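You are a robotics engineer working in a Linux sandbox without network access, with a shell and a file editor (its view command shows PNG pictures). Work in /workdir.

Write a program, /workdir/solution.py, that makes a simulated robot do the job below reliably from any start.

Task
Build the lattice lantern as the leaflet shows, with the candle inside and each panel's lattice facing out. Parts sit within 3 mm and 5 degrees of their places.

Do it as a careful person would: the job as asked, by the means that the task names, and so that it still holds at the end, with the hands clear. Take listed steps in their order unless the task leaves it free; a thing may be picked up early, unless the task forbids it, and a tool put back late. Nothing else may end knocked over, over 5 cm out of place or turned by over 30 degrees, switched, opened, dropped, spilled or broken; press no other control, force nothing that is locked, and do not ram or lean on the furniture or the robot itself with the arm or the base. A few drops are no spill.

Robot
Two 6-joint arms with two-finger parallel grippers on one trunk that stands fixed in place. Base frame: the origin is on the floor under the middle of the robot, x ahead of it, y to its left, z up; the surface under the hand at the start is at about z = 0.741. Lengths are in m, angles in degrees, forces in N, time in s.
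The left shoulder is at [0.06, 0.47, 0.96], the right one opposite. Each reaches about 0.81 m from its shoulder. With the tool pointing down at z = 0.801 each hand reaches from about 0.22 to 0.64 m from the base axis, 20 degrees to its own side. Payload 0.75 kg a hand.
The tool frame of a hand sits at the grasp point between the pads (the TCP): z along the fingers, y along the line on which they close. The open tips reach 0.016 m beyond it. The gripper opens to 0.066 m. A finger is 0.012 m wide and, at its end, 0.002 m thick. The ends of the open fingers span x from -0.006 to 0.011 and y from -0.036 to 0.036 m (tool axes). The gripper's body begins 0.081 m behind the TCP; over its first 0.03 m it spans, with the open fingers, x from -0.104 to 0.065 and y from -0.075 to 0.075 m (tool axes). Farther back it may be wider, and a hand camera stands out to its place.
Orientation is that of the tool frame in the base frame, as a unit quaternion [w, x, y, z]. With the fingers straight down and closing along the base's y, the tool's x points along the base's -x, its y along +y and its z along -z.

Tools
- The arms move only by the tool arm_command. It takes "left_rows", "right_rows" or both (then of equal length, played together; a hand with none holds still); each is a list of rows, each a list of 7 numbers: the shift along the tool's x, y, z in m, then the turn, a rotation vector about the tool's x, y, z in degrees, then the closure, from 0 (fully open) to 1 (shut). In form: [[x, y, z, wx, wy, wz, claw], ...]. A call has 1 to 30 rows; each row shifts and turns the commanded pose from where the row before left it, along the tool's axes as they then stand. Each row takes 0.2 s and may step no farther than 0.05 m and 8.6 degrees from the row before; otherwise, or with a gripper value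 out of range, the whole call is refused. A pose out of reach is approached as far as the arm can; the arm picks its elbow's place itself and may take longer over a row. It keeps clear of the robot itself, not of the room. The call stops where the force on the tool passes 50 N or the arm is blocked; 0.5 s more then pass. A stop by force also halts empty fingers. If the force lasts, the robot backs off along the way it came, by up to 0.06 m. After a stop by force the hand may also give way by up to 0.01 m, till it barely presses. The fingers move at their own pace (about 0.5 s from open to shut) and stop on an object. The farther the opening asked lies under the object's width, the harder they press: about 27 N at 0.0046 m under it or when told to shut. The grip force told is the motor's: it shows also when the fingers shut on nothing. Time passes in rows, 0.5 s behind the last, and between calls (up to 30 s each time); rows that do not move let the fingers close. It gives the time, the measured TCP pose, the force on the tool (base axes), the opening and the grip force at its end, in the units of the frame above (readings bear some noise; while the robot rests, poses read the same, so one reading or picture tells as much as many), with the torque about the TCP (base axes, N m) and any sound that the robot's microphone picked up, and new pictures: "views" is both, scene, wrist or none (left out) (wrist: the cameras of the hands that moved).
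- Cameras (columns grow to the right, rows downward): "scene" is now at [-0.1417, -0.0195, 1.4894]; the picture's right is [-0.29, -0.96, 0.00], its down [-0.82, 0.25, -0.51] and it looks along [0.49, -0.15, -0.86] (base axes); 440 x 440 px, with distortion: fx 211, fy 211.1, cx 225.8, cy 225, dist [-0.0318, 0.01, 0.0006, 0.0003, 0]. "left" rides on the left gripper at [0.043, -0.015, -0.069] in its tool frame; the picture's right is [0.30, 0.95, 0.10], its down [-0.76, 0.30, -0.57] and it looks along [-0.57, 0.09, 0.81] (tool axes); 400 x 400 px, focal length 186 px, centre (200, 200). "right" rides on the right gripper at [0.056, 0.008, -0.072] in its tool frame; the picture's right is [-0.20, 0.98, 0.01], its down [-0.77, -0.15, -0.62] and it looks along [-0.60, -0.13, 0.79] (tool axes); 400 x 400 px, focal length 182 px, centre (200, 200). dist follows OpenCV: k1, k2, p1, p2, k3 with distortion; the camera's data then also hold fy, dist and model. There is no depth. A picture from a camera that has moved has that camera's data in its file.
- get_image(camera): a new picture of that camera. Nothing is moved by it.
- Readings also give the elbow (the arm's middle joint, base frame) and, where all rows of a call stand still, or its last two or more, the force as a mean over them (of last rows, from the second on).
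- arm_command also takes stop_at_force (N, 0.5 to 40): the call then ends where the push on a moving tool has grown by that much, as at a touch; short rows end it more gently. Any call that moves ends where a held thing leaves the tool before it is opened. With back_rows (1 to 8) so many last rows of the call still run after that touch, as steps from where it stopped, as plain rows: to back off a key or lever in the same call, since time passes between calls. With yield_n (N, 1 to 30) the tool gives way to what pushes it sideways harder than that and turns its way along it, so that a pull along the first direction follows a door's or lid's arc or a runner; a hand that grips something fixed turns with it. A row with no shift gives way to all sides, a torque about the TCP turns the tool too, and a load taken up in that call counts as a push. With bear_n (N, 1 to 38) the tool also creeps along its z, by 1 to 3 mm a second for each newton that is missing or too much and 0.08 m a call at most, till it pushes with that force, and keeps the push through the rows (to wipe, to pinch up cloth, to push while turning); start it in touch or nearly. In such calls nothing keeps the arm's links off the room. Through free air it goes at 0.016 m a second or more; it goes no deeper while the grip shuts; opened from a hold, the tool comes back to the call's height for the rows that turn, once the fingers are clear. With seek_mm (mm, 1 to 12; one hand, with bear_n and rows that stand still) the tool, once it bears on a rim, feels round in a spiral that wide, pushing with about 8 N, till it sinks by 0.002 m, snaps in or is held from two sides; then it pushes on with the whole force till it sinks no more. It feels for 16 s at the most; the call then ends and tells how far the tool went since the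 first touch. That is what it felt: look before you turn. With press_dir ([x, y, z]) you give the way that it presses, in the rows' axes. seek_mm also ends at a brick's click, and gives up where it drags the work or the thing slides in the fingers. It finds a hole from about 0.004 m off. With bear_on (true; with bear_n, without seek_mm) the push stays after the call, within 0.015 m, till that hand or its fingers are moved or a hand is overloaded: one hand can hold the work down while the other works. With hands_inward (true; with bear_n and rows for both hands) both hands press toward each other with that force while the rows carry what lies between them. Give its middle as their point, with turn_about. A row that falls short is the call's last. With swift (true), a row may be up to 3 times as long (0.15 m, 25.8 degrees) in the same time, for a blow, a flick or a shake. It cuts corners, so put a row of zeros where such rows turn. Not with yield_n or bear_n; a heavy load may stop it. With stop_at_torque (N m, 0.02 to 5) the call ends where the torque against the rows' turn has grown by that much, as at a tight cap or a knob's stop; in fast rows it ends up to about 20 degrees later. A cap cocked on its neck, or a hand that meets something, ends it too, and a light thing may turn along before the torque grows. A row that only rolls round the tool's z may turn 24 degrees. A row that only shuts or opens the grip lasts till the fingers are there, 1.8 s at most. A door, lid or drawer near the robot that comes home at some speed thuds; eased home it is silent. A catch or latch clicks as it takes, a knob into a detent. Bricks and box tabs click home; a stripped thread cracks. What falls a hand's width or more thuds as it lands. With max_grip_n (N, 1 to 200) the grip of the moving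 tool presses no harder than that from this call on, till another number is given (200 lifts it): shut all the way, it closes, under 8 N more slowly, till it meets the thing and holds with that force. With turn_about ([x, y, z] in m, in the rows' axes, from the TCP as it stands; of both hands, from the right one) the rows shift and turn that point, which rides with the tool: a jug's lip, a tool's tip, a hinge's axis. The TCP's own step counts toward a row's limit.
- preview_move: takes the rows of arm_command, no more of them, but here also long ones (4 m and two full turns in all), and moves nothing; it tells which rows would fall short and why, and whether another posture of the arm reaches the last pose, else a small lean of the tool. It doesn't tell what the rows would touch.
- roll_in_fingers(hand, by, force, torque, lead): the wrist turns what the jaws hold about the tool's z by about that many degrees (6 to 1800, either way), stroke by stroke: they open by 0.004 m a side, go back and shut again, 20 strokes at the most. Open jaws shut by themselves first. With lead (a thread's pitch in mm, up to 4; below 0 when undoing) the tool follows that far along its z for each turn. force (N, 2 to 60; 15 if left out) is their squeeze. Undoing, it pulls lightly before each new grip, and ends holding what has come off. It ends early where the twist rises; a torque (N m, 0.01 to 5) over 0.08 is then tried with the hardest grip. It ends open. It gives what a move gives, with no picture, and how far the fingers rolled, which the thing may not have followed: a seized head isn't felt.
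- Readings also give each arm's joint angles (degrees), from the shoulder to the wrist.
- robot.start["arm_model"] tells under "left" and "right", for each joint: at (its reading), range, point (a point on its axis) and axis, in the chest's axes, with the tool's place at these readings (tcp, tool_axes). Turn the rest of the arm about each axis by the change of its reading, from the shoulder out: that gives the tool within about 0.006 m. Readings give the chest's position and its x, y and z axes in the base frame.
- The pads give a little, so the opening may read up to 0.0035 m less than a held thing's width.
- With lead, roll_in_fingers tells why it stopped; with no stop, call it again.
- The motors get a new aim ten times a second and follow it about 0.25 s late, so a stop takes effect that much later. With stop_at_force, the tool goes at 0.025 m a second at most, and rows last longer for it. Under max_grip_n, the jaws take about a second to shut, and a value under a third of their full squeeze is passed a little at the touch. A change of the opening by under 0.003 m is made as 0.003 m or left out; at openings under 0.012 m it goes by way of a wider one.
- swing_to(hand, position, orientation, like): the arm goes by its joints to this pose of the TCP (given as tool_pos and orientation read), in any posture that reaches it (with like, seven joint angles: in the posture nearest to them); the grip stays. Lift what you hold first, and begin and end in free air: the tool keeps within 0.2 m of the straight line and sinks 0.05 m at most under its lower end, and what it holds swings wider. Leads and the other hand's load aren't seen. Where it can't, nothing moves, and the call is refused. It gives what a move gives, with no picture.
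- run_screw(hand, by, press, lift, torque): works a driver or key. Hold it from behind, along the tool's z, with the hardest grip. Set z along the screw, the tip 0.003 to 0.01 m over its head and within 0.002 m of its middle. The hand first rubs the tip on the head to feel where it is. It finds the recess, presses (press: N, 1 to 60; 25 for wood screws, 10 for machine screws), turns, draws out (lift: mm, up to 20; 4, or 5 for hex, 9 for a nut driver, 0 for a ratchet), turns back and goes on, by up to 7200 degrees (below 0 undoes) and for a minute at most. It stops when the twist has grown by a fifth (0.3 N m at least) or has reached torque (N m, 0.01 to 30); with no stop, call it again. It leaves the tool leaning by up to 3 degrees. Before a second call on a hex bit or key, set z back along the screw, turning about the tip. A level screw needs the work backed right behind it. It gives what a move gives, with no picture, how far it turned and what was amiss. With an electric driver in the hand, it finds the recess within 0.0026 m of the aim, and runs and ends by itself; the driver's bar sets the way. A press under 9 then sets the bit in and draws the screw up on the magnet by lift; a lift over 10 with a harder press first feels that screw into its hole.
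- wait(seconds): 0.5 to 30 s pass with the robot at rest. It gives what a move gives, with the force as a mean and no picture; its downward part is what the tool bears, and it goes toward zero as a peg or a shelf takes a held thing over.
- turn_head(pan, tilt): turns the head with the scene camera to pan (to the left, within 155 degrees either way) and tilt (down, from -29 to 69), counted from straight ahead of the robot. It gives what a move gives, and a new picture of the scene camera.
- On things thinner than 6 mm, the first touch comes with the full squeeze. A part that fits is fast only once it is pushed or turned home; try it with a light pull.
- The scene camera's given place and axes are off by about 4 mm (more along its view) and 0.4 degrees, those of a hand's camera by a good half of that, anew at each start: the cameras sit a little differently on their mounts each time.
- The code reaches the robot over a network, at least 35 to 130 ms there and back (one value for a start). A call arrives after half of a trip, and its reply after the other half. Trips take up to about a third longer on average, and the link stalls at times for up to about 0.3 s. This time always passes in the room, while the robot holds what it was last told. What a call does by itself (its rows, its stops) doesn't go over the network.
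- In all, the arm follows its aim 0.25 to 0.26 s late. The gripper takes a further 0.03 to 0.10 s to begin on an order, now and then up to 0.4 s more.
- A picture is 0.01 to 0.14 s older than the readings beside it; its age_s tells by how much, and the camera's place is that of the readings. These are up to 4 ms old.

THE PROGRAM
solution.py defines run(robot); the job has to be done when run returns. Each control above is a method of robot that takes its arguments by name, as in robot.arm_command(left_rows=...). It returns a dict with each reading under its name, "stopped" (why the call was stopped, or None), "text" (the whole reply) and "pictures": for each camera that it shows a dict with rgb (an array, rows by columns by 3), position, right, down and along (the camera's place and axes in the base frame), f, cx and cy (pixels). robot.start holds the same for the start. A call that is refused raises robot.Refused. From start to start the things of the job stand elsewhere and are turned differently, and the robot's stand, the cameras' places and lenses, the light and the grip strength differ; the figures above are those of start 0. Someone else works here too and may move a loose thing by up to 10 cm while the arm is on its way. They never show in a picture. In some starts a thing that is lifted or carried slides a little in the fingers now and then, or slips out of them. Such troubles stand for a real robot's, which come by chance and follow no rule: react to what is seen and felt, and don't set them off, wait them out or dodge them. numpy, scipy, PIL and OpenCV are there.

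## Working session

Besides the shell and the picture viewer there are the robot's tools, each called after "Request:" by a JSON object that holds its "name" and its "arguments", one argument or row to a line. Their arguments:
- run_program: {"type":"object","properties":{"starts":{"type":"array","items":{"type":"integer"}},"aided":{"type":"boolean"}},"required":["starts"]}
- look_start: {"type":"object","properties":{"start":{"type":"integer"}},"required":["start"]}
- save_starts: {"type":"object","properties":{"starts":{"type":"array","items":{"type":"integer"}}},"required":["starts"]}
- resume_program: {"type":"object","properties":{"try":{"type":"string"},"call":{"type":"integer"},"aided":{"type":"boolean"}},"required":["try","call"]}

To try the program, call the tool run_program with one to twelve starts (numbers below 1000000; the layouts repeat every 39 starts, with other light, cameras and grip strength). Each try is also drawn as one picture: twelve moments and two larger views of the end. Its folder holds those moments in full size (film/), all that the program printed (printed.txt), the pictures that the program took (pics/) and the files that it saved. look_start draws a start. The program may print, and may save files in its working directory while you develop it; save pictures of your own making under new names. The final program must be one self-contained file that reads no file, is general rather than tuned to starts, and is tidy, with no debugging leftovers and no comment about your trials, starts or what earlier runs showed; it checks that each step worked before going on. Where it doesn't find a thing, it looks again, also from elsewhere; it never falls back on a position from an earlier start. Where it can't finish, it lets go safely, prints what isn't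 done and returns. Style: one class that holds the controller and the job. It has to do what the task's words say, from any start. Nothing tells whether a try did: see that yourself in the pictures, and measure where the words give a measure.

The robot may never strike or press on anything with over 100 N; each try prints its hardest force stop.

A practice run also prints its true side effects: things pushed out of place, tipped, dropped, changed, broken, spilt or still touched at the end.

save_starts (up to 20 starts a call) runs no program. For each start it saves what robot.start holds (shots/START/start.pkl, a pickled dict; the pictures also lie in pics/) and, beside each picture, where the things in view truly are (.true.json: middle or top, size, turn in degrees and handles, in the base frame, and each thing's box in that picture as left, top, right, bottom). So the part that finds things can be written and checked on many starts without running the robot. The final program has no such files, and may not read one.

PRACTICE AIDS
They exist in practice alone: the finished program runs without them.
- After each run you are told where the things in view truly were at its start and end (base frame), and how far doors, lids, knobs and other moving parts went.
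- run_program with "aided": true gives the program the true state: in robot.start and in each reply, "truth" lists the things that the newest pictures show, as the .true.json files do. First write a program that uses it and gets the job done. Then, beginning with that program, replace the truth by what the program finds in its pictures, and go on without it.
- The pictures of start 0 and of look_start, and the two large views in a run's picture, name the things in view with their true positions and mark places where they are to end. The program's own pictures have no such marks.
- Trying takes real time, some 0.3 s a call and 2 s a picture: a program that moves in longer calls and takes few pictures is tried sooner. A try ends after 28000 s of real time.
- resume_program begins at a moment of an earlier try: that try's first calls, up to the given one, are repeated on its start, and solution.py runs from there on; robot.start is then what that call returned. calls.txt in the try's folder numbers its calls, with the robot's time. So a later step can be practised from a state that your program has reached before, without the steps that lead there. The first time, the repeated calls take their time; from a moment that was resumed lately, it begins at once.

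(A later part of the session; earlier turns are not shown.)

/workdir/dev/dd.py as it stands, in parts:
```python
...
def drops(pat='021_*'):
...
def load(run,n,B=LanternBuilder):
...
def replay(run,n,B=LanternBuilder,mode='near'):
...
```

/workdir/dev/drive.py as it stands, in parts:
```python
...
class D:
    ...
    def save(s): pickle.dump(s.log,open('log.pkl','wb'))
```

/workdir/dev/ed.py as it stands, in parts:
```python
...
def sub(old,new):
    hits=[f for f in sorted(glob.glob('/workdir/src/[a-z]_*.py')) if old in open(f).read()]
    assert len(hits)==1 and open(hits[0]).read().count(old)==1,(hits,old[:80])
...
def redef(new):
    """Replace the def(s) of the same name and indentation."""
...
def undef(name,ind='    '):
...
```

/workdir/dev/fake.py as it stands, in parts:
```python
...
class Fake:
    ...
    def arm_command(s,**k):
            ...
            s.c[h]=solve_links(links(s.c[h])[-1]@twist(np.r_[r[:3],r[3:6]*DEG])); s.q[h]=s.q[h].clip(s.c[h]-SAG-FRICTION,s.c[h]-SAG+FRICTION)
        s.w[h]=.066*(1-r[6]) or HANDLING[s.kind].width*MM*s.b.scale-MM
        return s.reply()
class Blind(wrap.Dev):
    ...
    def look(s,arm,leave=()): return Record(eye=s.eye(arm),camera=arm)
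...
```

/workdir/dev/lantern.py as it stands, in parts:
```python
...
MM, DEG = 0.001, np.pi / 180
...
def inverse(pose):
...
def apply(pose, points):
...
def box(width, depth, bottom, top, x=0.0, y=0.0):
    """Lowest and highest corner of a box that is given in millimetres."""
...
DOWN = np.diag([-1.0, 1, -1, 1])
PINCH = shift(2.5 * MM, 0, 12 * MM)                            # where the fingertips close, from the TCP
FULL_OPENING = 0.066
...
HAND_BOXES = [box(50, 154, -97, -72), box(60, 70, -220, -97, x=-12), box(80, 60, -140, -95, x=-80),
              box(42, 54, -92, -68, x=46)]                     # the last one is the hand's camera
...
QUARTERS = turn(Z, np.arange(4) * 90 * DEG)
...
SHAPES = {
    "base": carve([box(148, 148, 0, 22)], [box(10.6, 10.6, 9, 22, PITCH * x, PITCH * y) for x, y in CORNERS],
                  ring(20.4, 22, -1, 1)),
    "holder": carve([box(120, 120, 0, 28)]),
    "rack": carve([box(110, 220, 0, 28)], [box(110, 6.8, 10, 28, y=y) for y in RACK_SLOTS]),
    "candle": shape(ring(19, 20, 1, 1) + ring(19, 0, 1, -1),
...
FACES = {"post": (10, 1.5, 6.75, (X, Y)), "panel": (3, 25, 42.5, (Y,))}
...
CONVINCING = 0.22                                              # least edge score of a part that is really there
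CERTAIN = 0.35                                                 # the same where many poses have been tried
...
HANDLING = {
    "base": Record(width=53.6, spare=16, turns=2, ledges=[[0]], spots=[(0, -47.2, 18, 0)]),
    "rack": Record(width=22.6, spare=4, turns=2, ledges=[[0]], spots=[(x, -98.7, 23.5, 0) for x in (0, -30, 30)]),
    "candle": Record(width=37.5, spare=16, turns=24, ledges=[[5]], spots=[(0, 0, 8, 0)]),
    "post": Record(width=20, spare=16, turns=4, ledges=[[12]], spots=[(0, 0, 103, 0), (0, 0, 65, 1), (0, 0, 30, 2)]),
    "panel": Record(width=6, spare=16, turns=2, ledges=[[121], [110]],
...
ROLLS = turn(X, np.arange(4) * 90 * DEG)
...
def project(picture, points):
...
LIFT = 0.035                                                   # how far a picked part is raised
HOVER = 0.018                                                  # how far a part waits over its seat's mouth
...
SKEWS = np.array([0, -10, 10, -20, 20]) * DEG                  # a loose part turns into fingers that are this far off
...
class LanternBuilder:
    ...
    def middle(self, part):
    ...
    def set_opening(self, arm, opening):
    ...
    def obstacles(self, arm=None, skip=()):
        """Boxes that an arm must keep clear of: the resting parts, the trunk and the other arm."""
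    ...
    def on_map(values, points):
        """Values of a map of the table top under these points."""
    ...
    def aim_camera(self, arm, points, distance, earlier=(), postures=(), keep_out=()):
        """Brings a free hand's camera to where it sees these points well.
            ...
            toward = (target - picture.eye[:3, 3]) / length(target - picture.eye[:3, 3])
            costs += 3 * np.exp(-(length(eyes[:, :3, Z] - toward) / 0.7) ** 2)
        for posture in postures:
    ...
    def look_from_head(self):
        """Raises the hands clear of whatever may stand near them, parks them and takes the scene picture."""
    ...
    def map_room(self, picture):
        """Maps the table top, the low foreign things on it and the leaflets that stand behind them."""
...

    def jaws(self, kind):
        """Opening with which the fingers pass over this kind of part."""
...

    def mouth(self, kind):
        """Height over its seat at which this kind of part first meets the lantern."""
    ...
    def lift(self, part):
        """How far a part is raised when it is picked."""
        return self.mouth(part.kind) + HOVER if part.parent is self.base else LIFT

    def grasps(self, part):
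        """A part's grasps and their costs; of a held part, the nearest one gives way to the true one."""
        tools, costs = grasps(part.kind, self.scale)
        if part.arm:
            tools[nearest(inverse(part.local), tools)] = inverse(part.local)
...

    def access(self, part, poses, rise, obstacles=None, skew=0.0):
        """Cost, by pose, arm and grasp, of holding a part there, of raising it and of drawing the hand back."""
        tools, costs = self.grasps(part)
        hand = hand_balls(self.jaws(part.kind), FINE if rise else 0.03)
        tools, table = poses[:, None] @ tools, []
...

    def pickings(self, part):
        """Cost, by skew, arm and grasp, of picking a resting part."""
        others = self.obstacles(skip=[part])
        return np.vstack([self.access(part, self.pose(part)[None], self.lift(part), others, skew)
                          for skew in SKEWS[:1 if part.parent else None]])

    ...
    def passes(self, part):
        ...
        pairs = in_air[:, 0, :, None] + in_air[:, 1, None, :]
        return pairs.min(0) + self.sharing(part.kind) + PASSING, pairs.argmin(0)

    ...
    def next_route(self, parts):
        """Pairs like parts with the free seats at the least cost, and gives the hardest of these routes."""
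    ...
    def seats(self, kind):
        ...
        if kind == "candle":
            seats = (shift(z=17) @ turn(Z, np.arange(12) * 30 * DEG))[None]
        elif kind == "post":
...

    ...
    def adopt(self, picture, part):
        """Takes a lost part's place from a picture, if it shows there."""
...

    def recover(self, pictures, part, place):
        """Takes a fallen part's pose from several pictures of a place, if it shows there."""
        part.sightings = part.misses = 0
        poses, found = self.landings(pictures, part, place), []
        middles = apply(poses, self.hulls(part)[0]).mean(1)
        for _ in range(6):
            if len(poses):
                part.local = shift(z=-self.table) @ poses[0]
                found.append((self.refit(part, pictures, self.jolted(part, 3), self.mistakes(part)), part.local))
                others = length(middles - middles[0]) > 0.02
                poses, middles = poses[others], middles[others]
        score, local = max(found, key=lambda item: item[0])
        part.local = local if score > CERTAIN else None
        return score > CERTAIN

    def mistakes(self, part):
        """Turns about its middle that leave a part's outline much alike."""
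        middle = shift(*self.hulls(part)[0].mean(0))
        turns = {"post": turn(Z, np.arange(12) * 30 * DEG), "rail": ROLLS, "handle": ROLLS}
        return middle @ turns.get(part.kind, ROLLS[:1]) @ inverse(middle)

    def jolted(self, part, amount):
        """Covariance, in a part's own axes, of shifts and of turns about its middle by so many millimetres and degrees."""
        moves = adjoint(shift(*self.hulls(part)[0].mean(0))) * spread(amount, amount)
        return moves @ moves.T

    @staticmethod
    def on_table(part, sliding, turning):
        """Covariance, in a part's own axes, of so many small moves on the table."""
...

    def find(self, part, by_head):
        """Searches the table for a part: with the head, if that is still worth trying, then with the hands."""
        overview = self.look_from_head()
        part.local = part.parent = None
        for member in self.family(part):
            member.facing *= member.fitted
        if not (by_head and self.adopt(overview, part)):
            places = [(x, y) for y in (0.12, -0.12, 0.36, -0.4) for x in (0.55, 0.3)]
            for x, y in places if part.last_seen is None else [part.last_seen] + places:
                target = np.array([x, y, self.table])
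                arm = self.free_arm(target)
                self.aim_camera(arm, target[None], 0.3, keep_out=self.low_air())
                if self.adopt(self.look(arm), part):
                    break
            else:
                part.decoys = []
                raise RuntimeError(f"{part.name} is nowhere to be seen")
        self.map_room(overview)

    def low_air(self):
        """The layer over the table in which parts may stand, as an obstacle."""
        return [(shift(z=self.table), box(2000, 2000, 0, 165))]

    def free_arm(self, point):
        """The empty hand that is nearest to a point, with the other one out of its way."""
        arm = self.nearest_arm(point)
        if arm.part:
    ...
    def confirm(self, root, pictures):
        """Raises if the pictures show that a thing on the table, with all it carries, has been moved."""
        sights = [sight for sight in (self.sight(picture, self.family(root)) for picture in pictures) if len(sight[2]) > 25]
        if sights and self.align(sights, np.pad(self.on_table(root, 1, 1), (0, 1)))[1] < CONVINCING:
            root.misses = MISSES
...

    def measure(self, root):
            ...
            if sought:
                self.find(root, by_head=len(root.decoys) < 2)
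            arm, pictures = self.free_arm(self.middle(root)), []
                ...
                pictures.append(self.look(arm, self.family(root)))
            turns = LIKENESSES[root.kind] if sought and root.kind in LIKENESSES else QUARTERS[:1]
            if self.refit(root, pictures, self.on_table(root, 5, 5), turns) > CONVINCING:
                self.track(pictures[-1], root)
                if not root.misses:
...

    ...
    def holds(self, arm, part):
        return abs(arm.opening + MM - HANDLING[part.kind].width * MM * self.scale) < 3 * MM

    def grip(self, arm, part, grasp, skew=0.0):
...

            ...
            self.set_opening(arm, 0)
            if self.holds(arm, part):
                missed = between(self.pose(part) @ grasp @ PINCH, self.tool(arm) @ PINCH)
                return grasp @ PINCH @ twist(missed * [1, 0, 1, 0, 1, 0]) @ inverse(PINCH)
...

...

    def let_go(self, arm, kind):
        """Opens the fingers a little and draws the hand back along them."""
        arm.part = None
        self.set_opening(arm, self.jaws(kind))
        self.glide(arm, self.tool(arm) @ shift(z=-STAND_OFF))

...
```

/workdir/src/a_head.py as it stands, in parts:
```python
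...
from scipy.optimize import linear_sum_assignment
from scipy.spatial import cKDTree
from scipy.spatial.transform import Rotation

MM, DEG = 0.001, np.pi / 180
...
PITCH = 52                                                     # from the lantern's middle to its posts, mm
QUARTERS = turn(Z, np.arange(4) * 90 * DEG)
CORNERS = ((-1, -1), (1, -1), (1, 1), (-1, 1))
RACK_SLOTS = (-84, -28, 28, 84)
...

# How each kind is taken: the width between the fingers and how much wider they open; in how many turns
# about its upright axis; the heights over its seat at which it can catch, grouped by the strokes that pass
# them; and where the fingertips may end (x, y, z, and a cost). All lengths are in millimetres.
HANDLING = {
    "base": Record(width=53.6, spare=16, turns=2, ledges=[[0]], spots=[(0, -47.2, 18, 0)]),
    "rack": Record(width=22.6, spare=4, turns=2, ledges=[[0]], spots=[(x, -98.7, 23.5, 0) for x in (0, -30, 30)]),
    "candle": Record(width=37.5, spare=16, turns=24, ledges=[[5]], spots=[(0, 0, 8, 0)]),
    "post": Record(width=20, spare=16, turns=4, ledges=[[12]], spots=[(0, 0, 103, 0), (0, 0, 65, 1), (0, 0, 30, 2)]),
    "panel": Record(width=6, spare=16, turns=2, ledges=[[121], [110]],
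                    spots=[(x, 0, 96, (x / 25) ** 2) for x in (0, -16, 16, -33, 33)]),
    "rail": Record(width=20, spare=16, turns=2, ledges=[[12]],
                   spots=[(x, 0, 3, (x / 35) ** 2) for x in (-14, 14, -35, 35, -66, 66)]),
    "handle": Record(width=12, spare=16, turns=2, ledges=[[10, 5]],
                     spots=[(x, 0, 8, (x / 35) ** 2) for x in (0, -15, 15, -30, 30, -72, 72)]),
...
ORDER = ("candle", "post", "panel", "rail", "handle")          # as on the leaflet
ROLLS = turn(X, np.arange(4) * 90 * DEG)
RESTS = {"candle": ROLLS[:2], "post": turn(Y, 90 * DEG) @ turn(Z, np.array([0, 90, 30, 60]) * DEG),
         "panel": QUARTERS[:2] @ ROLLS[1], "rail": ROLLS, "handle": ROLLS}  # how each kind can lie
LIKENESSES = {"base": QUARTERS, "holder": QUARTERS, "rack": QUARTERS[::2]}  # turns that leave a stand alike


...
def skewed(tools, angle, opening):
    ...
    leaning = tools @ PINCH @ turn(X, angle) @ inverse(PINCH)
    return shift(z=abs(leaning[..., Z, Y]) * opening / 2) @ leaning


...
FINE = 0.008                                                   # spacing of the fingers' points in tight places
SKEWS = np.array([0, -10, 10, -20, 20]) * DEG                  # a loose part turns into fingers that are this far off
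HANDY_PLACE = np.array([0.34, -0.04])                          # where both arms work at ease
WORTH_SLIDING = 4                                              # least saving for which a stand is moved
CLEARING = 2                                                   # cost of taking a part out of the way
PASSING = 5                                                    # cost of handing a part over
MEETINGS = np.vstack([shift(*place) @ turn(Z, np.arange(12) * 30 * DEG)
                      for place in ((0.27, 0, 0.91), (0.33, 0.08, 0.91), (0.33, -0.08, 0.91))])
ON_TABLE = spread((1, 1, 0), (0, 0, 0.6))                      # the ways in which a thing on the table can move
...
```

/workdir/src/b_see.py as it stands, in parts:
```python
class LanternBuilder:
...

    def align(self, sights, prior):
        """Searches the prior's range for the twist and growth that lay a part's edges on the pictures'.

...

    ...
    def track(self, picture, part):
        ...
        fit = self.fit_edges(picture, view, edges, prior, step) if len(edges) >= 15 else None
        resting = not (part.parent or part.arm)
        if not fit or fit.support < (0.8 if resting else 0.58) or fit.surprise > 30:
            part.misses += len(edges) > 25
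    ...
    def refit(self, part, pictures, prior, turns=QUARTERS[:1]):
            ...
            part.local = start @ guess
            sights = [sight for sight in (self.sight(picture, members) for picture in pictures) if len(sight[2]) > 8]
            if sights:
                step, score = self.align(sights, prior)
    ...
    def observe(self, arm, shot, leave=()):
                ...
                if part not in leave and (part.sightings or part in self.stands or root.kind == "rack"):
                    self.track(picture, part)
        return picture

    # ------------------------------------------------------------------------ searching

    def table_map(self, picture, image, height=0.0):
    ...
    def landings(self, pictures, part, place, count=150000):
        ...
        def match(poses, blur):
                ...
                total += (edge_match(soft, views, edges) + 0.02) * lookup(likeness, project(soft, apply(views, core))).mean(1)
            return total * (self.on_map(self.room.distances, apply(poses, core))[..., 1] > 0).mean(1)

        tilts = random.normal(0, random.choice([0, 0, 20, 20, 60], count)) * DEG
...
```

```bash
cd /workdir/dev; cat > q5.py <<'E'
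from q4 import *
import lantern
lantern.CERTAIN=0; ims=[]
for run,n in (('021_start12',184),('021_start12',147)):
    b,p,pics=replay(run,n); b.recover(pics,p,p.last_seen); print(b.middle(p)*1000,p.local[2,:3],b.scale,b.table,b.middle(b.stands[1])*1000,[a.offsets/DEG for a in b.arms])
    for q in pics[:4]:
        u=project(q,apply(inverse(q.eye),np.r_[p.last_seen,b.table][None]))[0]
        ims.append(cv2.getRectSubPix(overlay(b,q,1.5),(380,330),tuple(map(float,u*1.5))))
save('a',grid(ims,4))
E
python q5.py; head -60 ../runs/021_start12/log.txt | cut -c1-150
```

```text
[ 342.6 -335.5  752.7] [-0.  -0.3  1. ] 1.0390677502959447 0.7360202126483867 [ 423.3 -127.9  750.6] [array([-0.6,  0.2, -0.1,  0.7, -1.1, -1.7]), array([-0.8, -0.2,  0.3,  2.2,  1.4, -1.2])]
[ 457.1 -126.1  788.4] [ 0.1  1.  -0.2] 1.0388116292186902 0.7360454824592796 [ 433.  -126.1  750.6] [array([-0.6,  0.2, -0.1,  0.7, -1.1, -1.7]), array([-1.3, -0.1,  0.3,  2.8,  0.7, -0.7])]
3   detect base 1 scene 0.19 [475.5  40. ]
3   detect rack 1 scene 0.21 [ 430.2 -124.5]
3   detect holder 1 scene 0.20 [472.  330.8]
3   detect candle 1 scene 0.41 [398.7 146.8]
3   detect rail 1 scene 0.23 [289.2  84.5]
3   detect rail 2 scene 0.23 [302.5 289.2]
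3   detect handle 1 scene 0.27 [ 355.6 -338.6]
11    missed left rail 2:1
18    missed left candle 1:1
54   refit holder 1 0.60 [ 0.2 -0.1  0.   0.   0.   0.3]
54   refit post 1 0.44 [  -0.    -0.3   -0.1    0.1   -0.2 -101.2]
54   refit post 2 0.42 [-0.4 -0.4 -0.2 -0.3  0.1 14.4]
54   refit post 3 0.39 [-0.4  0.2 -0.1 -0.1  0.1 13.2]
54   refit post 4 0.40 [  -0.5   -0.2   -0.1    0.1   -0.4 -174.4]
57   refit post 1 0.44 [-0.1 -0.5 -0.1 -0.3 -0.  -1. ]
57   refit post 2 0.44 [ 0.1 -0.1 -0.1 -0.1 -0.  -0.3]
57   refit post 3 0.39 [ 0.5 -0.1 -0.1  0.  -0.1  0.3]
57   refit post 4 0.40 [ 0.   0.1  0.   0.  -0.1  0.1]
60   refit post 2 0.44 [ 0.1 -0.  -0.   0.1 -0.1  0.3]
60   refit post 3 0.39 [-0.1 -0.2 -0.1 -0.1  0.   0. ]
60   refit post 4 0.40 [ 0.2 -0.   0.  -0.  -0.1  0.4]
63   refit post 3 0.42 [-0.1  0.1  0.   0.1  0.1 -0.9]
63   refit post 4 0.42 [-0.1  0.2 -0.   0.  -0.  -1.5]
63  pick post 2 left tilt 0 [  0.   0. 111.] skew 0
67    confirm holder 1 0.48 [480.3 338.8] 103.3
75   closed w=19.9 [ 0.2 -0.3  0.8  0.1 -0.1  0.3]
78 DROPPED post 2 [498.5 362.4] [-5.1 -6.1 27.3]
88    missed left candle 1:1
99   refit rack 1 0.51 [ 0.  -0.2  0.   0.   0.   0. ]
99   refit panel 1 0.46 [-0.3  0.   0.3 -0.3  0.1  0.3]
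99   refit panel 2 0.51 [-0.3 -0.2  0.  -0.1  0.   0. ]
99   refit panel 3 0.55 [-0.   0.1 -0.  -0.  -0.  -0.1]
99   refit panel 4 0.47 [-0.1  0.1  0.1  0.2 -0.   0.1]
101   refit panel 1 0.53 [ 0.3  0.1 -0.1  0.2 -0.1  0.1]
101   refit panel 3 0.53 [-0.  0. -0. -0. -0.  0.]
101   refit panel 4 0.44 [-0.4 -0.1  0.1 -0.1  0.  -0. ]
103   refit panel 1 0.49 [ 0.  -0.1 -0.1 -0.1 -0.  -0.1]
103   refit panel 3 0.51 [-0.1 -0.1  0.  -0.1  0.   0. ]
103   refit panel 4 0.45 [-0.2  0.1  0.2  0.   0.1 -0.1]
105   refit panel 1 0.51 [-0.1  0.   0.   0.  -0.  -0. ]
105   refit panel 4 0.45 [ 0.1 -0.   0.   0.   0.  -0.1]
108   refit panel 1 0.50 [-0.1 -0.1  0.  -0.1  0.   0.1]
108   refit panel 4 0.45 [-0.1 -0.1  0.  -0.   0.  -0.1]
111   refit panel 1 0.49 [ 0.1  0.1  0.1  0.1  0.  -0.1]
111   refit panel 4 0.44 [-0.  -0.   0.1 -0.  -0.   0.1]
114  pick panel 2 right tilt 0 [  0.    0.  103.7] skew 0
118    confirm rack 1 0.51 [ 432.9 -126.1] 97.2
127   closed w=5.3 [-0.5 -0.  -1.2  0.2  0.2  0.1]
130 DROPPED panel 2 [ 432.3 -116.9] [-13.  -11.8   8.2]
136    missed right panel 3:1
138    missed right rack 1:1 panel 3:2
141    missed right rack 1:2
143    missed right rack 1:3 panel 4:1
145    missed right rack 1:4 panel 3:1
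147    missed right rack 1:5
149    missed right rack 1:6
151   refit handle 1 0.49 [-1.4  1.5  0.   0.   0.   0.2]
151  pick handle 1 right tilt 0 [ 0.   0.  12.3] skew 0
154    missed right base 1:1 rack 1:7
154    confirm handle 1 0.68 [ 351.7 -341.8] 65.3
```

View /workdir/v/a.png

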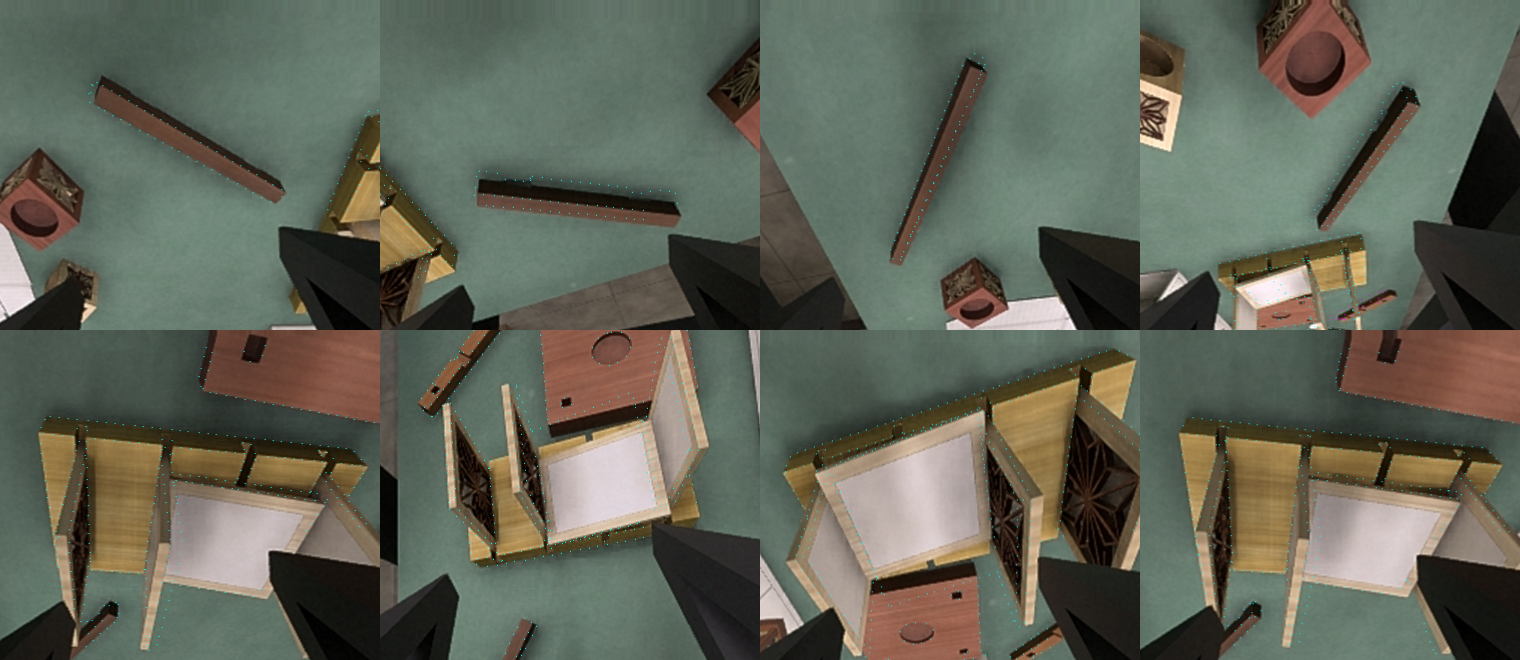

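```bash
cd /workdir/dev; cat > q6.py <<'E'
from q4 import *
ims=[]
for s,n in (('2',144),('2',316),('22',392),('22',462),('7',149),('22',281)):
    b,p,pics=replay('021_start'+s,n); b2,p2,_=got('021_start'+s,n); p.local=p2.local
    P=b.pose(p)
    q=max(pics,key=lambda q:len(b.sight(q,[p])[2])*abs((q.eye[:3,3]-b.middle(p))@P[:3,1])/length(q.eye[:3,3]-b.middle(p))**2)
    side=np.sign((q.eye[:3,3]-b.middle(p))@P[:3,1])
    x,z=np.meshgrid(np.arange(-55,55,.25),np.arange(-8,117,.25)); pts=np.dstack([x,0*x+3*side,z])*MM*b.scale
    im=lookup(q.rgb,project(q,apply(inverse(q.eye)@P,pts)),cv2.INTER_CUBIC).clip(0,255)
    g=length(np.diff(im[120:380].mean(0),axis=0)); h=length(np.diff(im[:,100:340].mean(1),axis=0))
    f=lambda g,a,lo,hi:a[(a>lo)&(a<hi)][g[(a>lo)&(a<hi)].argmax()]
    xs=x[0,:-1]+.125; zs=z[:-1,0]+.125
    print(s,n,side,f(g,xs,-50,-43),f(g,xs,-42,-33),f(g,xs,33,42),f(g,xs,43,50),'|',f(h,zs,-4,3),f(h,zs,4.5,14),f(h,zs,95,104.5),f(h,zs,106,113))
    ims.append(cv2.resize(im.astype(np.uint8),None,fx=.5,fy=.5))
save('a',grid(ims,6))
E
python q6.py
```

```text
2 144 -1.0 -45.875 -36.375 36.625 46.375 | -0.625 10.125 99.375 108.625
2 316 1.0 -46.375 -37.125 37.125 46.375 | 0.375 9.625 99.875 108.875
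22 392 -1.0 -46.375 -36.875 36.375 46.125 | 0.125 9.875 99.375 108.625
22 462 1.0 -46.375 -37.375 36.875 46.125 | -0.125 9.375 99.875 108.875
7 149 -1.0 -46.375 -37.625 38.125 46.375 | 0.125 9.625 99.375 109.125
22 281 -1.0 -46.375 -36.625 36.625 46.375 | -0.125 9.625 98.625 108.125
```

View /workdir/v/a.png

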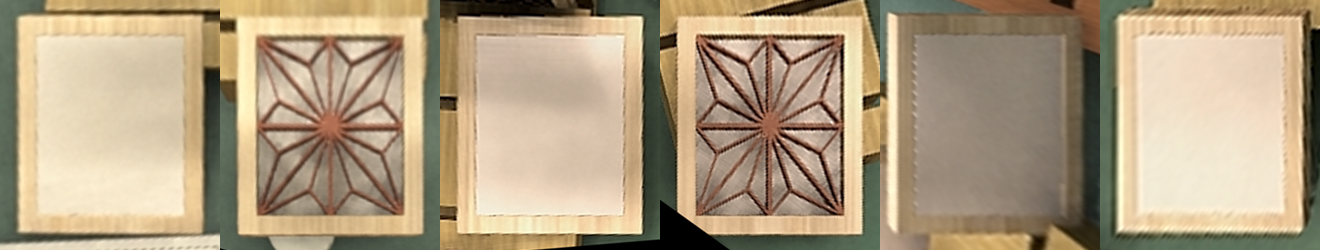

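```bash
cd /workdir/dev; cat > q7.py <<'E'
from dd import *
import sys,lantern
NEW=carve([box(93, 6, 0, 109)], [box(74, 0.4, 9.5, 99.5, y=y) for y in (-2.8, 2.8)]); OLD=SHAPES['panel']; print(len(NEW.boxes),len(NEW.edges))
class B(LanternBuilder):
    def refit(s,*a):
        r=super().refit(*a); s.L.append(r); return r
    def fit_edges(s,*a):
        s.F=super().fit_edges(*a); return s.F
if sys.argv[1]=='a':
    SHAPES['panel']=NEW; found={}
    for run,n in drops():
        b,p,pics=load(run,n,B)
        if p.kind!='panel': continue
        b,p,pics=replay(run,n,B); b.L=[]
        for q in b.parts:
            if (run,q.name) in found and q is not p: q.local=found[run,q.name]
        r=b.recover(pics,p,p.last_seen); found[run,p.name]=p.local
        print(run,n,p.name,' '.join('%.2f'%x for x in b.L),r and b.middle(p)*1000,r and p.local[2,:3],flush=True)
else:
    R=[]
    for run in ('018_start25','018_start30','018_start5','018_start28'):
        S=shots(run)
        for n in S:
            if S[n][0]=='scene': continue
            b=st(run,n,B); held=[i for i,p in enumerate(b.parts) if p.arm and p.kind=='panel']
            if not held: continue
            row=[]
            for sh in (OLD,NEW):
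                SHAPES['panel']=sh; b=st(run,n,B); b.L=[]; p=b.parts[held[0]]; arm=b.arms[S[n][0]=='right']
                pic=b.observe(arm,shot(S,n),[p]); a=p.local
                mv=adjoint(inverse(p.local)@PINCH)*spread((3,.6,3),(1,3,1)); sc=b.refit(p,[pic],mv@mv.T); b.F=Record(support=np.nan); b.track(pic,p)
                row+= [sc,b.F.support,*(between(a,p.local)*U)[:3]]
            R.append([arm is p.arm]+row)
    R=np.array(R); np.set_printoptions(precision=2)
    for own in (0,1):
        X_=R[R[:,0]==own][:,1:]; print(own,len(X_)); print(np.nanpercentile(X_,[2,10,50,90,98],axis=0))
E
python q7.py a > /tmp/o1 & python q7.py b; wait; cat /tmp/o1
```

```text
5 728
0 78
[[ 0.42  0.88 -1.04 -1.83 -4.56  0.45  0.92 -1.47 -1.78 -4.72]
 [ 0.46  0.94 -0.62 -0.83 -1.09  0.47  0.94 -0.48 -0.35 -1.67]
 [ 0.55  0.99  0.08  0.26 -0.17  0.52  0.98  0.12  0.13 -0.08]
 [ 0.64  1.    1.14  1.1   0.88  0.56  1.    0.74  1.04  0.62]
 [ 0.68  1.    3.12  2.11  1.23  0.58  1.    1.53  2.09  1.06]]
1 78
[[ 0.46  0.85 -3.49 -1.79 -5.34  0.45  0.78 -4.06 -1.84 -6.41]
 [ 0.5   0.89 -1.65 -1.   -4.49  0.47  0.89 -2.45 -1.22 -4.87]
 [ 0.55  0.98  0.14  0.   -1.68  0.53  0.96  0.14 -0.05 -2.74]
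 [ 0.63  1.    2.65  0.52  2.05  0.59  0.99  1.89  0.56  0.8 ]
 [ 0.68  1.    5.2   1.36  6.86  0.59  0.99  3.16  0.77  1.89]]
5 728
021_start12 147 panel 2 0.38 0.30 0.32 0.27 0.21 0.32 [605.9 -98.  778.9] [-0.9  0.4 -0.1]
021_start2 144 panel 1 0.51 0.32 0.24 [ 616.7 -160.3  764.7] [-0.   0.9  0.3]
021_start2 316 panel 4 0.53 0.33 [ 324.3 -188.9  779.9] [-0.   1.  -0.1]
021_start2 402 panel 3 0.43 0.24 0.18 0.16 0.14 0.09 [ 441.3 -176.7  810.2] [-0.  0. -1.]
021_start22 136 panel 4 0.46 0.40 0.16 0.39 0.18 0.10 [493.9  45.9 749.8] [-0.  1.  0.]
021_start22 281 panel 1 0.48 0.33 0.39 0.37 0.30 0.17 [660.6 -94.4 764.4] [-0.   1.   0.3]
021_start22 392 panel 2 0.50 0.19 0.27 0.13 [ 544.5 -143.8  776.4] [-0.  1.  0.]
021_start22 462 panel 3 0.49 [428.7 -92.3 776.2] [-0.  1. -0.]
021_start7 149 panel 3 0.49 0.27 0.17 0.24 0.21 0.17 [377.1 -46.  794.8] [ 1.  -0.   0.1]
021_start7 328 panel 1 0.48 0.19 0.19 0.32 0.29 0.27 [526.2   8.8 747.9] [0.1 1.  0.2]
```

```bash
cd /workdir/dev; cat > e12.py <<'E'
from ed import *
import re,glob
sub('''from scipy.spatial import cKDTree
''','''from scipy.spatial import cKDTree
from scipy.spatial.distance import cdist
''')
sub('''QUARTERS = turn(Z, np.arange(4) * 90 * DEG)
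''','''ROLLS, TUMBLES, QUARTERS = (turn(axis, np.arange(4) * 90 * DEG) for axis in (X, Y, Z))
TWELFTHS = turn(Z, np.arange(12) * 30 * DEG)
''')
sub('''ROLLS = turn(X, np.arange(4) * 90 * DEG)
RESTS = {"candle": ROLLS[:2], "post": turn(Y, 90 * DEG) @ turn(Z, np.array([0, 90, 30, 60]) * DEG),
         "panel": QUARTERS[:2] @ ROLLS[1], "rail": ROLLS, "handle": ROLLS}  # how each kind can lie
LIKENESSES = {"base": QUARTERS, "holder": QUARTERS, "rack": QUARTERS[::2]}  # turns that leave a stand alike
''','''# The turns in which each kind can lie, and those about its middle that leave its outline much alike.
RESTS = {"candle": ROLLS[:2], "post": TUMBLES[1] @ TWELFTHS[:4], "panel": QUARTERS[:2] @ ROLLS[1],
         "rail": ROLLS, "handle": ROLLS}
LIKENESSES = {"base": QUARTERS, "holder": QUARTERS, "rack": QUARTERS[::2], "candle": QUARTERS[:1],
              "post": QUARTERS[:2] @ ROLLS[::2], "panel": TUMBLES, "rail": ROLLS, "handle": ROLLS}
''')
sub('''MEETINGS = np.vstack([shift(*place) @ turn(Z, np.arange(12) * 30 * DEG)
                      for place in ((0.27, 0, 0.91), (0.33, 0.08, 0.91), (0.33, -0.08, 0.91))])''',
'''MEETINGS = np.vstack([shift(x, y, 0.91) @ TWELFTHS for x, y in ((0.27, 0), (0.33, 0.08), (0.33, -0.08))])''')
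sub("(shift(z=17) @ turn(Z, np.arange(12) * 30 * DEG))[None]","(shift(z=17) @ TWELFTHS)[None]")
sub('''# How each kind is taken: the width between the fingers and how much wider they open; in how many turns
# about its upright axis; the heights over its seat at which it can catch, grouped by the strokes that pass
# them; and where the fingertips may end (x, y, z, and a cost). All lengths are in millimetres.''',
'''# How each kind is taken: its width between the fingers (the second one holds after a fall) and how much wider
# they open; in how many turns about its upright axis; the heights over its seat at which it can catch, grouped
# by the strokes that pass them; and where the fingertips may end (x, y, z, and a cost). Lengths are in mm.''')
for a,b in (('"base": Record(width=53.6','[53.6]'),('"rack": Record(width=22.6','[22.6]'),('"candle": Record(width=37.5','[37.5]'),('"post": Record(width=20','[20]'),('"panel": Record(width=6','[6, 10]'),('"rail": Record(width=20','[20, 14]'),('"handle": Record(width=12','[12, 22]')):
    sub(a,a.split('width')[0]+'widths='+b)
redef('''
def grasps(kind, scale, all_round):
    """Tool poses, in the part's axes, at which it can be pinched from above or from all round, and their costs."""
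    way, hull = HANDLING[kind], SHAPES[kind].hulls[0] * scale
    side, index, yaws, tilts = combinations(np.arange(len(LIKENESSES[kind]) if all_round else 1), np.arange(len(way.spots)),
                                            np.arange(way.turns) * 2 * np.pi / way.turns, np.arange(-72, 73, 12) * DEG)
    sides, spots, size = LIKENESSES[kind][side], np.array(way.spots)[index], hull[1] - hull[0]
    x, y, z = ((spots[:, :3] * scale * MM - hull.mean(0)) * abs(size @ sides[:, :3, :3]) / size).T
    z = z + (4 * np.cos(tilts) + 5.75 * abs(np.sin(tilts))) * MM
    tools = shift(*hull.mean(0)) @ sides @ shift(x, y, z) @ turn(Z, yaws) @ turn(Y, tilts) @ DOWN @ inverse(PINCH)
    corners = apply(inverse(tools), box_points(SHAPES[kind].hulls[-1] * scale, 0.02))
    fits = gaps(corners, np.zeros(1), [(shift(), bounds) for bounds in HAND_BOXES]) > 0.01
    return tools, np.where(fits, spots[:, 3] + (tilts / (36 * DEG)) ** 2, np.inf)
''')
sub("shift(z=abs(leaning[..., Z, Y]) * opening / 2) @ leaning","shift(z=(abs(leaning[..., Z, Y]) - abs(tools[..., Z, Y])).clip(0) * opening / 2) @ leaning")
sub("SKEWS = np.array([0, -10, 10, -20, 20]) * DEG                  # a loose","SKEWS = np.array([0, -10, 10, -20, 20, -31, 31, -42, 42]) * DEG  # a loose")
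sub('''        others = self.obstacles(skip=[part])
        return np.vstack([self.access(part, self.pose(part)[None], self.lift(part), others, skew)
                          for skew in SKEWS[:1 if part.parent else None]])''','''        others, skews = self.obstacles(skip=[part]), SKEWS[:1 if part.parent else None if part.kind == "panel" else 5]
        return np.vstack([self.access(part, self.pose(part)[None], self.lift(part), others, skew) for skew in skews])''')
redef('''
    def jaws(self, part):
        """Opening with which the fingers pass over a part."""
        return min(self.widths(part).max() + HANDLING[part.kind].spare * MM, FULL_OPENING)
''')
sub('''    def jaws(self''','''    def widths(self, part):
        """The widths that a part can have between the fingers."""
        return np.array(HANDLING[part.kind].widths[:1 + part.fallen]) * MM * self.scale

    def jaws(self''')
for f in glob.glob('/workdir/src/[a-z]_*.py'):
    s=open(f).read(); s=s.replace('self.jaws(part.kind)','self.jaws(part)'); s=re.sub(r'let_go\((\w+), (\w+)\.kind\)',r'let_go(\1, \2)',s); open(f,'w').write(s)
sub('def let_go(self, arm, kind):','def let_go(self, arm, part):'); sub('self.set_opening(arm, self.jaws(kind))','self.set_opening(arm, self.jaws(part))')
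sub("        return self.mouth(part.kind) + HOVER if part.parent is self.base else LIFT","        return self.mouth(part.kind) + HOVER if part.parent is self.base else LIFT * (1 + part.fallen)")
sub("        tools, costs = grasps(part.kind, self.scale)\n","        tools, costs = grasps(part.kind, self.scale, part.fallen or part in self.stands)\n")
redef('''
    def sharing(self, part):
        """Cost, for each pair of grasps, of both hands holding the part at once."""
        key = part.kind, part.fallen
        if key not in self.shared:
            centres, radii = hand_balls(self.jaws(part))
            balls, reach = apply(grasps(part.kind, self.scale, part.fallen)[0], centres), radii + radii[:, None]
            gap = np.zeros((len(balls), len(balls)))
            for first, second in np.argwhere(np.triu(cdist(balls.mean(1), balls.mean(1)) > 0.09)):
                gap[first, second] = gap[second, first] = (cdist(balls[first], balls[second]) - reach).min()
            self.shared[key] = np.where(gap > 0.022, 0.04 / gap.clip(0.01), np.inf)
        return self.shared[key]
''')
sub("self.sharing(part.kind)","self.sharing(part)")
sub("        return abs(arm.opening + MM - HANDLING[part.kind].width * MM * self.scale) < 3 * MM","        return abs(arm.opening + MM - self.widths(part)).min() < 3 * MM")
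sub('''            if self.holds(arm, part):
                missed''','''            if self.holds(arm, part) or skew and arm.opening > 3 * MM:
                missed''')
sub("costs += 3 * np.exp(-(length(eyes[:, :3, Z] - toward) / 0.7) ** 2)","costs += 6 * np.exp(-length(eyes[:, :3, Z] - toward) / 0.42)")
sub("        resting = not (part.parent or part.arm)\n","        resting = not (part.parent or part.arm or part.fallen)\n")
sub('''                    self.track(picture, part)
        return picture
''','''                    self.track(picture, part)
                if root.misses:
                    break
        return picture
''')
sub('''            return total * (self.on_map(self.room.distances, apply(poses, core))[..., 1] > 0).mean(1)
''','''            for decoy in part.decoys:
                total *= 1 - 0.5 * (length(poses[:, :2, 3] - decoy) < 0.035)
            return total * (self.on_map(self.room.distances, apply(poses, core))[..., 1] > 0.01).mean(1)
''')
undef('mistakes')
redef('''
    def recover(self, pictures, part, place):
        """Takes a fallen part's pose from several pictures of a place, if it shows there."""
        def evidence(local):
            part.local = local
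            if part.kind in FACES:
                return self.pose(part)[:3, Z] @ (self.middle(part) - place)
            return sum(len(edges) * (edge_match(picture, view[None], edges)[0] - 0.12)
                       for picture, view, edges in self.sights(pictures, [part], 8))

        part.sightings = part.misses = 0
        poses, found = self.landings(pictures, part, place), []
        while len(poses) and len(found) < 6:
            part.local = shift(z=-self.table) @ poses[0]
            poses = poses[length(apply(poses, self.hulls(part)[0]).mean(1) - self.middle(part)) > 0.02]
            score = self.refit(part, pictures, self.jolted(part), TWELFTHS[:None if part.kind == "post" else 1])
            clear = gaps(self.middle(part)[None], np.zeros(1), self.obstacles(skip=[part])) > 0
            found.append((score * clear, part.local))
        score, local = max(found, key=lambda item: item[0])
        turns = self.likenesses(part)
        part.local = max(local @ turns[[0, len(turns) // 2]], key=evidence) if score > CERTAIN else None
        return score > CERTAIN

    def likenesses(self, part):
        middle = shift(*self.hulls(part)[0].mean(0))
        return middle @ LIKENESSES[part.kind] @ inverse(middle)
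''')
redef('''
    def jolted(self, part):
        """Covariance, in a part's own axes, of small shifts and of small turns about its middle."""
        moves = adjoint(shift(*self.hulls(part)[0].mean(0))) * spread(3, 3)
        return moves @ moves.T
''')
sub('''    def align(self, sights''','''    def sights(self, pictures, members, least):
        """The sights in which more than so many edge points show."""
        return [sight for sight in (self.sight(picture, members) for picture in pictures) if len(sight[2]) > least]

    def align(self, sights''')
sub('''            sights = [sight for sight in (self.sight(picture, members) for picture in pictures) if len(sight[2]) > 8]
            if sights:''','''            if sights := self.sights(pictures, members, 8):''')
sub('''        sights = [sight for sight in (self.sight(picture, self.family(root)) for picture in pictures) if len(sight[2]) > 25]
''','''        sights = self.sights(pictures, self.family(root), 25)
''')
redef('''
    def find(self, part, by_head):
        """Searches the table for a part: with the head, if that is still worth trying, then with the hands."""
        overview = self.look_from_head()
        part.local = part.parent = None
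        for member in self.family(part):
            member.facing *= member.fitted
        places = [part.last_seen] * (part.last_seen is not None) + SEARCH_PLACES
        if not (by_head and self.adopt(overview, part) or any(self.seek(part, place) for place in places)):
            part.decoys = []
            raise RuntimeError(f"{part.name} is nowhere to be seen")
        self.map_room(overview)

    def seek(self, part, place):
        """Looks for a part round a place on the table, for a fallen one from all sides; tells whether it is there."""
        place = np.r_[place, self.table]
        arm, pictures = self.free_arm(place), []
        if not part.fallen:
            self.aim_camera(arm, place[None], 0.3, keep_out=self.low_air())
            return self.adopt(self.look(arm), part)
        covered = [other for other in self.located() if length(self.middle(other.parent or other) - place) < 0.15]
        for _ in range(6):
            self.aim_camera(arm, place + box_points(box(120, 120, 30, 31), 0.06), 0.22, pictures, keep_out=self.low_air())
            pictures.append(self.look(arm, covered))
        return self.recover(pictures, part, place)
''')
sub('''WORTH_SLIDING = 4 ''','''SEARCH_PLACES = [(x, y) for y in (0.12, -0.12, 0.36, -0.4) for x in (0.55, 0.3)]
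WORTH_SLIDING = 4 ''')
sub("self.find(root, by_head=len(root.decoys) < 2)","self.find(root, by_head=len(root.decoys) < 2 and not root.fallen)")
sub('''            turns = LIKENESSES[root.kind] if sought and root.kind in LIKENESSES else QUARTERS[:1]
            if self.refit(root, pictures, self.on_table(root, 5, 5), turns) > CONVINCING:
''','''            turns = self.likenesses(root)[:None if sought and root in self.stands else 1]
            prior, needed = (self.jolted(root), CERTAIN) if root.fallen else (self.on_table(root, 5, 5), CONVINCING)
            if self.refit(root, pictures, prior, turns) > needed:
''')
E
python e12.py; sed -i 's/HANDLING\[s.kind\].width\*/HANDLING[s.kind].widths[0]*/' fake.py; sed -i 's/b.recover(pics,p,p.last_seen)/b.recover(pics,p,np.r_[p.last_seen,b.table])/' q3.py
cat > q8.py <<'E'
from dd import *
import sys
sh={}
for run,n in drops(sys.argv[1]):
    d,i=pickle.load(open(f'/tmp/found_{run}_{n}.pkl','rb')); b=LanternBuilder.__new__(LanternBuilder); b.__dict__.update(d); p=b.parts[i]; b.shared=sh
    if p.local is None or (len(sys.argv)>2 and p.kind not in sys.argv[2]): continue
    t=time.time(); c=b.pickings(p); r=b.next_route([p])
    print(run,n,p.name,b.middle(p)*1000,p.local[2,:3],'pick %.1f'%c.min(),r and ('cost %.1f skew %.0f'%(r.cost,r.skew/DEG),[(a.name,np.array2string((g@PINCH)[:3,3]*1000,precision=0),np.array2string(g[:3,2])) for a,g,m in r.legs]),'%.0fs'%(time.time()-t),flush=True)
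E
(python q3.py '021_start[27]' >/tmp/o2; python q8.py '021_start[27]') > /tmp/o1 2>&1 & python q3.py '021_start?2' >/tmp/o3; python q8.py '021_start?2'; wait; cat /tmp/o1; grep -h False /tmp/o2 /tmp/o3
```

```text
021_start12 94 post 2 [554.3 465.1 746.5] [1. 0. 0.] pick 2.8 ('cost 3.2 skew 0', [('left', '[  0.   0. 114.]', '[-0.7  0.  -0.7]')]) 2s
021_start12 218 candle 1 [405.8 164.3 746.4] [0. 0. 1.] pick 0.0 ('cost 1.1 skew 0', [('left', '[ 0.  0. 13.]', '[-0.1 -0.2 -1. ]')]) 2s
021_start12 253 post 1 [587.5 382.  745.9] [ 1.  0. -0.] pick 6.0 ('cost 7.1 skew -10', [('left', '[  0.   0. 114.]', '[-0.9  0.  -0.5]')]) 1s
021_start12 317 rail 1 [287.6  71.2 747. ] [-0. -1.  0.] pick 0.6 ('cost 0.5 skew 0', [('left', '[-15.   2.   7.]', '[ 0.  1. -0.]')]) 9s
021_start12 350 post 4 [364.8 311.2 761.1] [ 1.   0.  -0.3] pick 2.4 ('cost 8.3 skew -10', [('left', '[ 0.  0. 74.]', '[-0.9  0.  -0.5]')]) 1s
021_start22 90 post 1 [570.3 452.3 779.4] [ 1.  -0.1 -0.2] pick 2.6 ('cost 3.5 skew 0', [('left', '[  0.   0. 107.]', '[-0.7  0.  -0.7]')]) 1s
021_start22 136 panel 4 [493.7  45.9 749.8] [-0.  1.  0.] pick inf None 1s
021_start22 173 handle 1 [ 501.9 -241.5  751.7] [-0. -1.  0.] pick 0.9 ('cost 7.8 skew 0', [('right', '[-29.  -2.  11.]', '[ 0.  1. -0.]'), ('left', '[15.  4. 11.]', '[ 0.2 -1.   0. ]')]) 11s
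021_start22 206 candle 1 [308.7 128.8 756.3] [-0.  0.  1.] pick 0.0 ('cost 1.2 skew 0', [('left', '[ 0.  0. 13.]', '[ 0.1 -0.2 -1. ]')]) 2s
021_start22 281 panel 1 [660.6 -94.2 764.1] [-0.  -1.  -0.3] pick inf None 1s
021_start22 317 rail 1 [424.4 133.6 753.3] [-0. -0.  1.] pick 1.3 ('cost 0.8 skew 0', [('left', '[-14.   0.   7.]', '[ 0.  0. -1.]')]) 2s
021_start22 352 post 3 [651.8 343.4 767.1] [ 1.  -0.  -0.2] pick 14.7 ('cost 22.1 skew -20', [('left', '[-0.  0. 94.]', '[-0.9 -0.   0.5]'), ('right', '[ 0. -0. 23.]', '[0.9 0.  0.5]'), ('left', '[  0.   0. 104.]', '[ 0.  0. -1.]')]) 1s
021_start22 392 panel 2 [ 544.2 -143.9  776.5] [ 0. -1. -0.] pick 11.8 ('cost 12.4 skew -31', [('right', '[40.  0. 53.]', '[-0.9  0.   0.4]'), ('left', '[ 0.  0. 97.]', '[ 0.  0. -1.]')]) 6s
021_start22 426 post 4 [513.4 413.6 783.2] [-0.  1.  0.] pick 1.6 ('cost 1.8 skew 0', [('left', '[  0.   0. 106.]', '[-0.  -0.6 -0.8]')]) 1s
021_start22 462 panel 3 [428.6 -92.2 776.3] [-0.  1. -0.] pick 12.8 ('cost 7.4 skew 31', [('left', '[-15.   0.  99.]', '[ 0.4  0.  -0.9]')]) 2s
021_start2 99 post 4 [447.2 157.4 752.8] [-1. -0.  0.] pick 2.2 ('cost 3.8 skew 0', [('left', '[  0.   0. 117.]', '[ 0.7  0.  -0.7]')]) 3s
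021_start2 144 panel 1 [ 616.5 -160.   764.5] [-0.  -0.9 -0.3] pick 16.7 ('cost 15.0 skew 42', [('right', '[44.  0. 78.]', '[-0.8  0.   0.6]'), ('left', '[-43.   0.  58.]', '[ 1.   0.  -0.2]')]) 6s
021_start2 197 handle 1 [353.8 264.  752.3] [-0.  -0.1  1. ] pick 0.0 ('cost 0.2 skew 0', [('left', '[ 0.  0. 14.]', '[-0.2  0.  -1. ]')]) 2s
021_start2 239 candle 1 [ 273.4 -172.   752.2] [0. 0. 1.] pick 0.0 ('cost 1.6 skew 0', [('right', '[ 0.  0. 15.]', '[-0.3  0.3 -0.9]')]) 3s
021_start2 276 post 2 [571.2 267.3 839.4] [0.3 0.  0.9] pick 2.8 ('cost 2.8 skew 0', [('left', '[ 0.  0. 76.]', '[-0.4  0.  -0.9]')]) 1s
021_start2 316 panel 4 [ 324.2 -188.8  779.9] [0.  1.  0.1] pick 10.3 ('cost 7.1 skew 31', [('right', '[44.  0. 58.]', '[-0.8  0.  -0.6]')]) 3s
021_start2 350 rail 1 [451.3 290.7 749.3] [ 0. -0.  1.] pick 1.2 ('cost 0.7 skew 0', [('left', '[-15.   0.   7.]', '[ 0.  0. -1.]')]) 9s
021_start2 402 panel 3 [ 441.1 -176.5  810. ] [-0.  0.  1.] pick 0.0 ('cost 0.7 skew 0', [('right', '[44.  0. 58.]', '[-0.9 -0.  -0.4]')]) 2s
021_start7 96 post 1 [438.6 200.2 742.1] [-1.  0. -0.] pick 9.5 ('cost 11.8 skew -20', [('left', '[ 0. -0. 24.]', '[0.9 0.  0.5]'), ('right', '[  0.   0. 108.]', '[ 0.   0.2 -1. ]')]) 1s
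021_start7 149 panel 3 [377.6 -46.  794.5] [ 1.  -0.   0.1] pick 0.0 ('cost 0.7 skew 0', [('left', '[  0.   0. 101.]', '[-0.2  0.  -1. ]')]) 3s
021_start7 190 handle 1 [424.7 374.5 737.1] [-0.  1.  0.] pick 5.2 ('cost 7.0 skew 0', [('left', '[-72.   2.  11.]', '[ 0. -1.  0.]')]) 12s
021_start7 224 candle 1 [534.7  81.  741.5] [0. 0. 1.] pick 0.1 ('cost 1.2 skew 0', [('left', '[ 0.  0. 13.]', '[ 0.1  0.1 -1. ]')]) 2s
021_start7 289 post 4 [348.4 331.4 763.2] [ 1.   0.  -0.1] pick 5.4 ('cost 6.5 skew 0', [('left', '[ 0.  0. 72.]', '[-0.9  0.  -0.5]')]) 1s
021_start7 328 panel 1 [526.1   8.3 747.8] [-0.1 -1.   0.2] pick 16.6 ('cost 8.8 skew 42', [('left', '[-16.   0. 101.]', '[ 0.2 -0.  -1. ]')]) 2s
021_start7 362 rail 1 [ 391.3 -371.9  738.7] [0. 0. 1.] pick 1.2 ('cost 1.4 skew 0', [('right', '[14.  0.  9.]', '[-0.4  0.  -0.9]')]) 2s
021_start7 417 post 3 [606.6 344.8 741.9] [-1.  0. -0.] pick 9.2 ('cost 9.9 skew -20', [('left', '[ 0.  0. 72.]', '[ 0.9 -0.  -0.5]')]) 1s
021_start12 147 panel 2 0.34 0.29 0.30 0.27 0.26 0.21 False False [0.  1.4] 9.2
021_start12 184 handle 1 0.33 0.24 0.25 0.26 0.20 False False [0. 0.] 9.2
021_start22 241 post 2 0.22 0.15 0.43 0.21 0.19 0.17 False False [2.1 1.4] 21.9
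```

```bash
cd /workdir/dev; cat > q9.py <<'E'
from dd import *
import re
R={'post':[],'panel':[]}
for d in sorted(glob.glob('/workdir/runs/018_*')):
    run=d.split('/')[-1]; S=shots(run); ns=sorted(S)
    for l in open(d+'/log.txt'):
        m=re.match(r'(\d+)   refit (holder|rack) 1',l)
        if not m: continue
        n=int(m[1]); a=ns[ns.index(n)-1]
        b0=st(run,a); arm=S[n][0]=='right'; fam=lambda b:b.family(b.all_of(m[2])[0])
        p0=b0.observe(b0.arms[arm],shot(S,a),fam(b0)); b=st(run,n); p1=b.observe(b.arms[arm],shot(S,n),fam(b)); root=fam(b)[0]
        b.refit(root,[p0,p1],b.on_table(root,5,5)); b.track(p1,root)
        for p in fam(b)[1:]:
            if b.is_read(p):
                s=b.sights([p0,p1],[p],25)
                if s:
                    sc=b.align(s,np.pad(np.diag(spread(1,1)**2),(0,1)))[1]; R[p.kind].append(sc)
                    if sc<.34: print(run,n,p.name,'%.2f'%sc,[len(x[2]) for x in s])
np.set_printoptions(precision=2)
for k,v in R.items(): print(k,len(v),np.percentile(v,[0,5,15,25,50,90]))
E
python q9.py
```

```text
018_start19 155 post 1 0.12 [310, 236]
018_start19 155 post 3 0.33 [313, 247]
018_start19 172 post 1 0.11 [324, 193]
018_start19 189 post 1 0.09 [309, 197]
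018_start19 205 post 1 0.09 [312, 193]
018_start19 222 post 1 0.10 [326, 187]
018_start19 240 post 1 0.09 [311, 192]
018_start19 256 post 1 0.09 [319, 190]
018_start19 274 post 1 0.10 [308, 190]
018_start19 293 post 1 0.10 [319, 194]
018_start19 310 post 1 0.10 [324, 188]
018_start19 328 post 1 0.10 [322, 178]
018_start19 344 post 1 0.09 [308, 192]
post 76 [0.09 0.09 0.18 0.37 0.45 0.5 ]
panel 40 [0.41 0.44 0.46 0.48 0.51 0.55]
```

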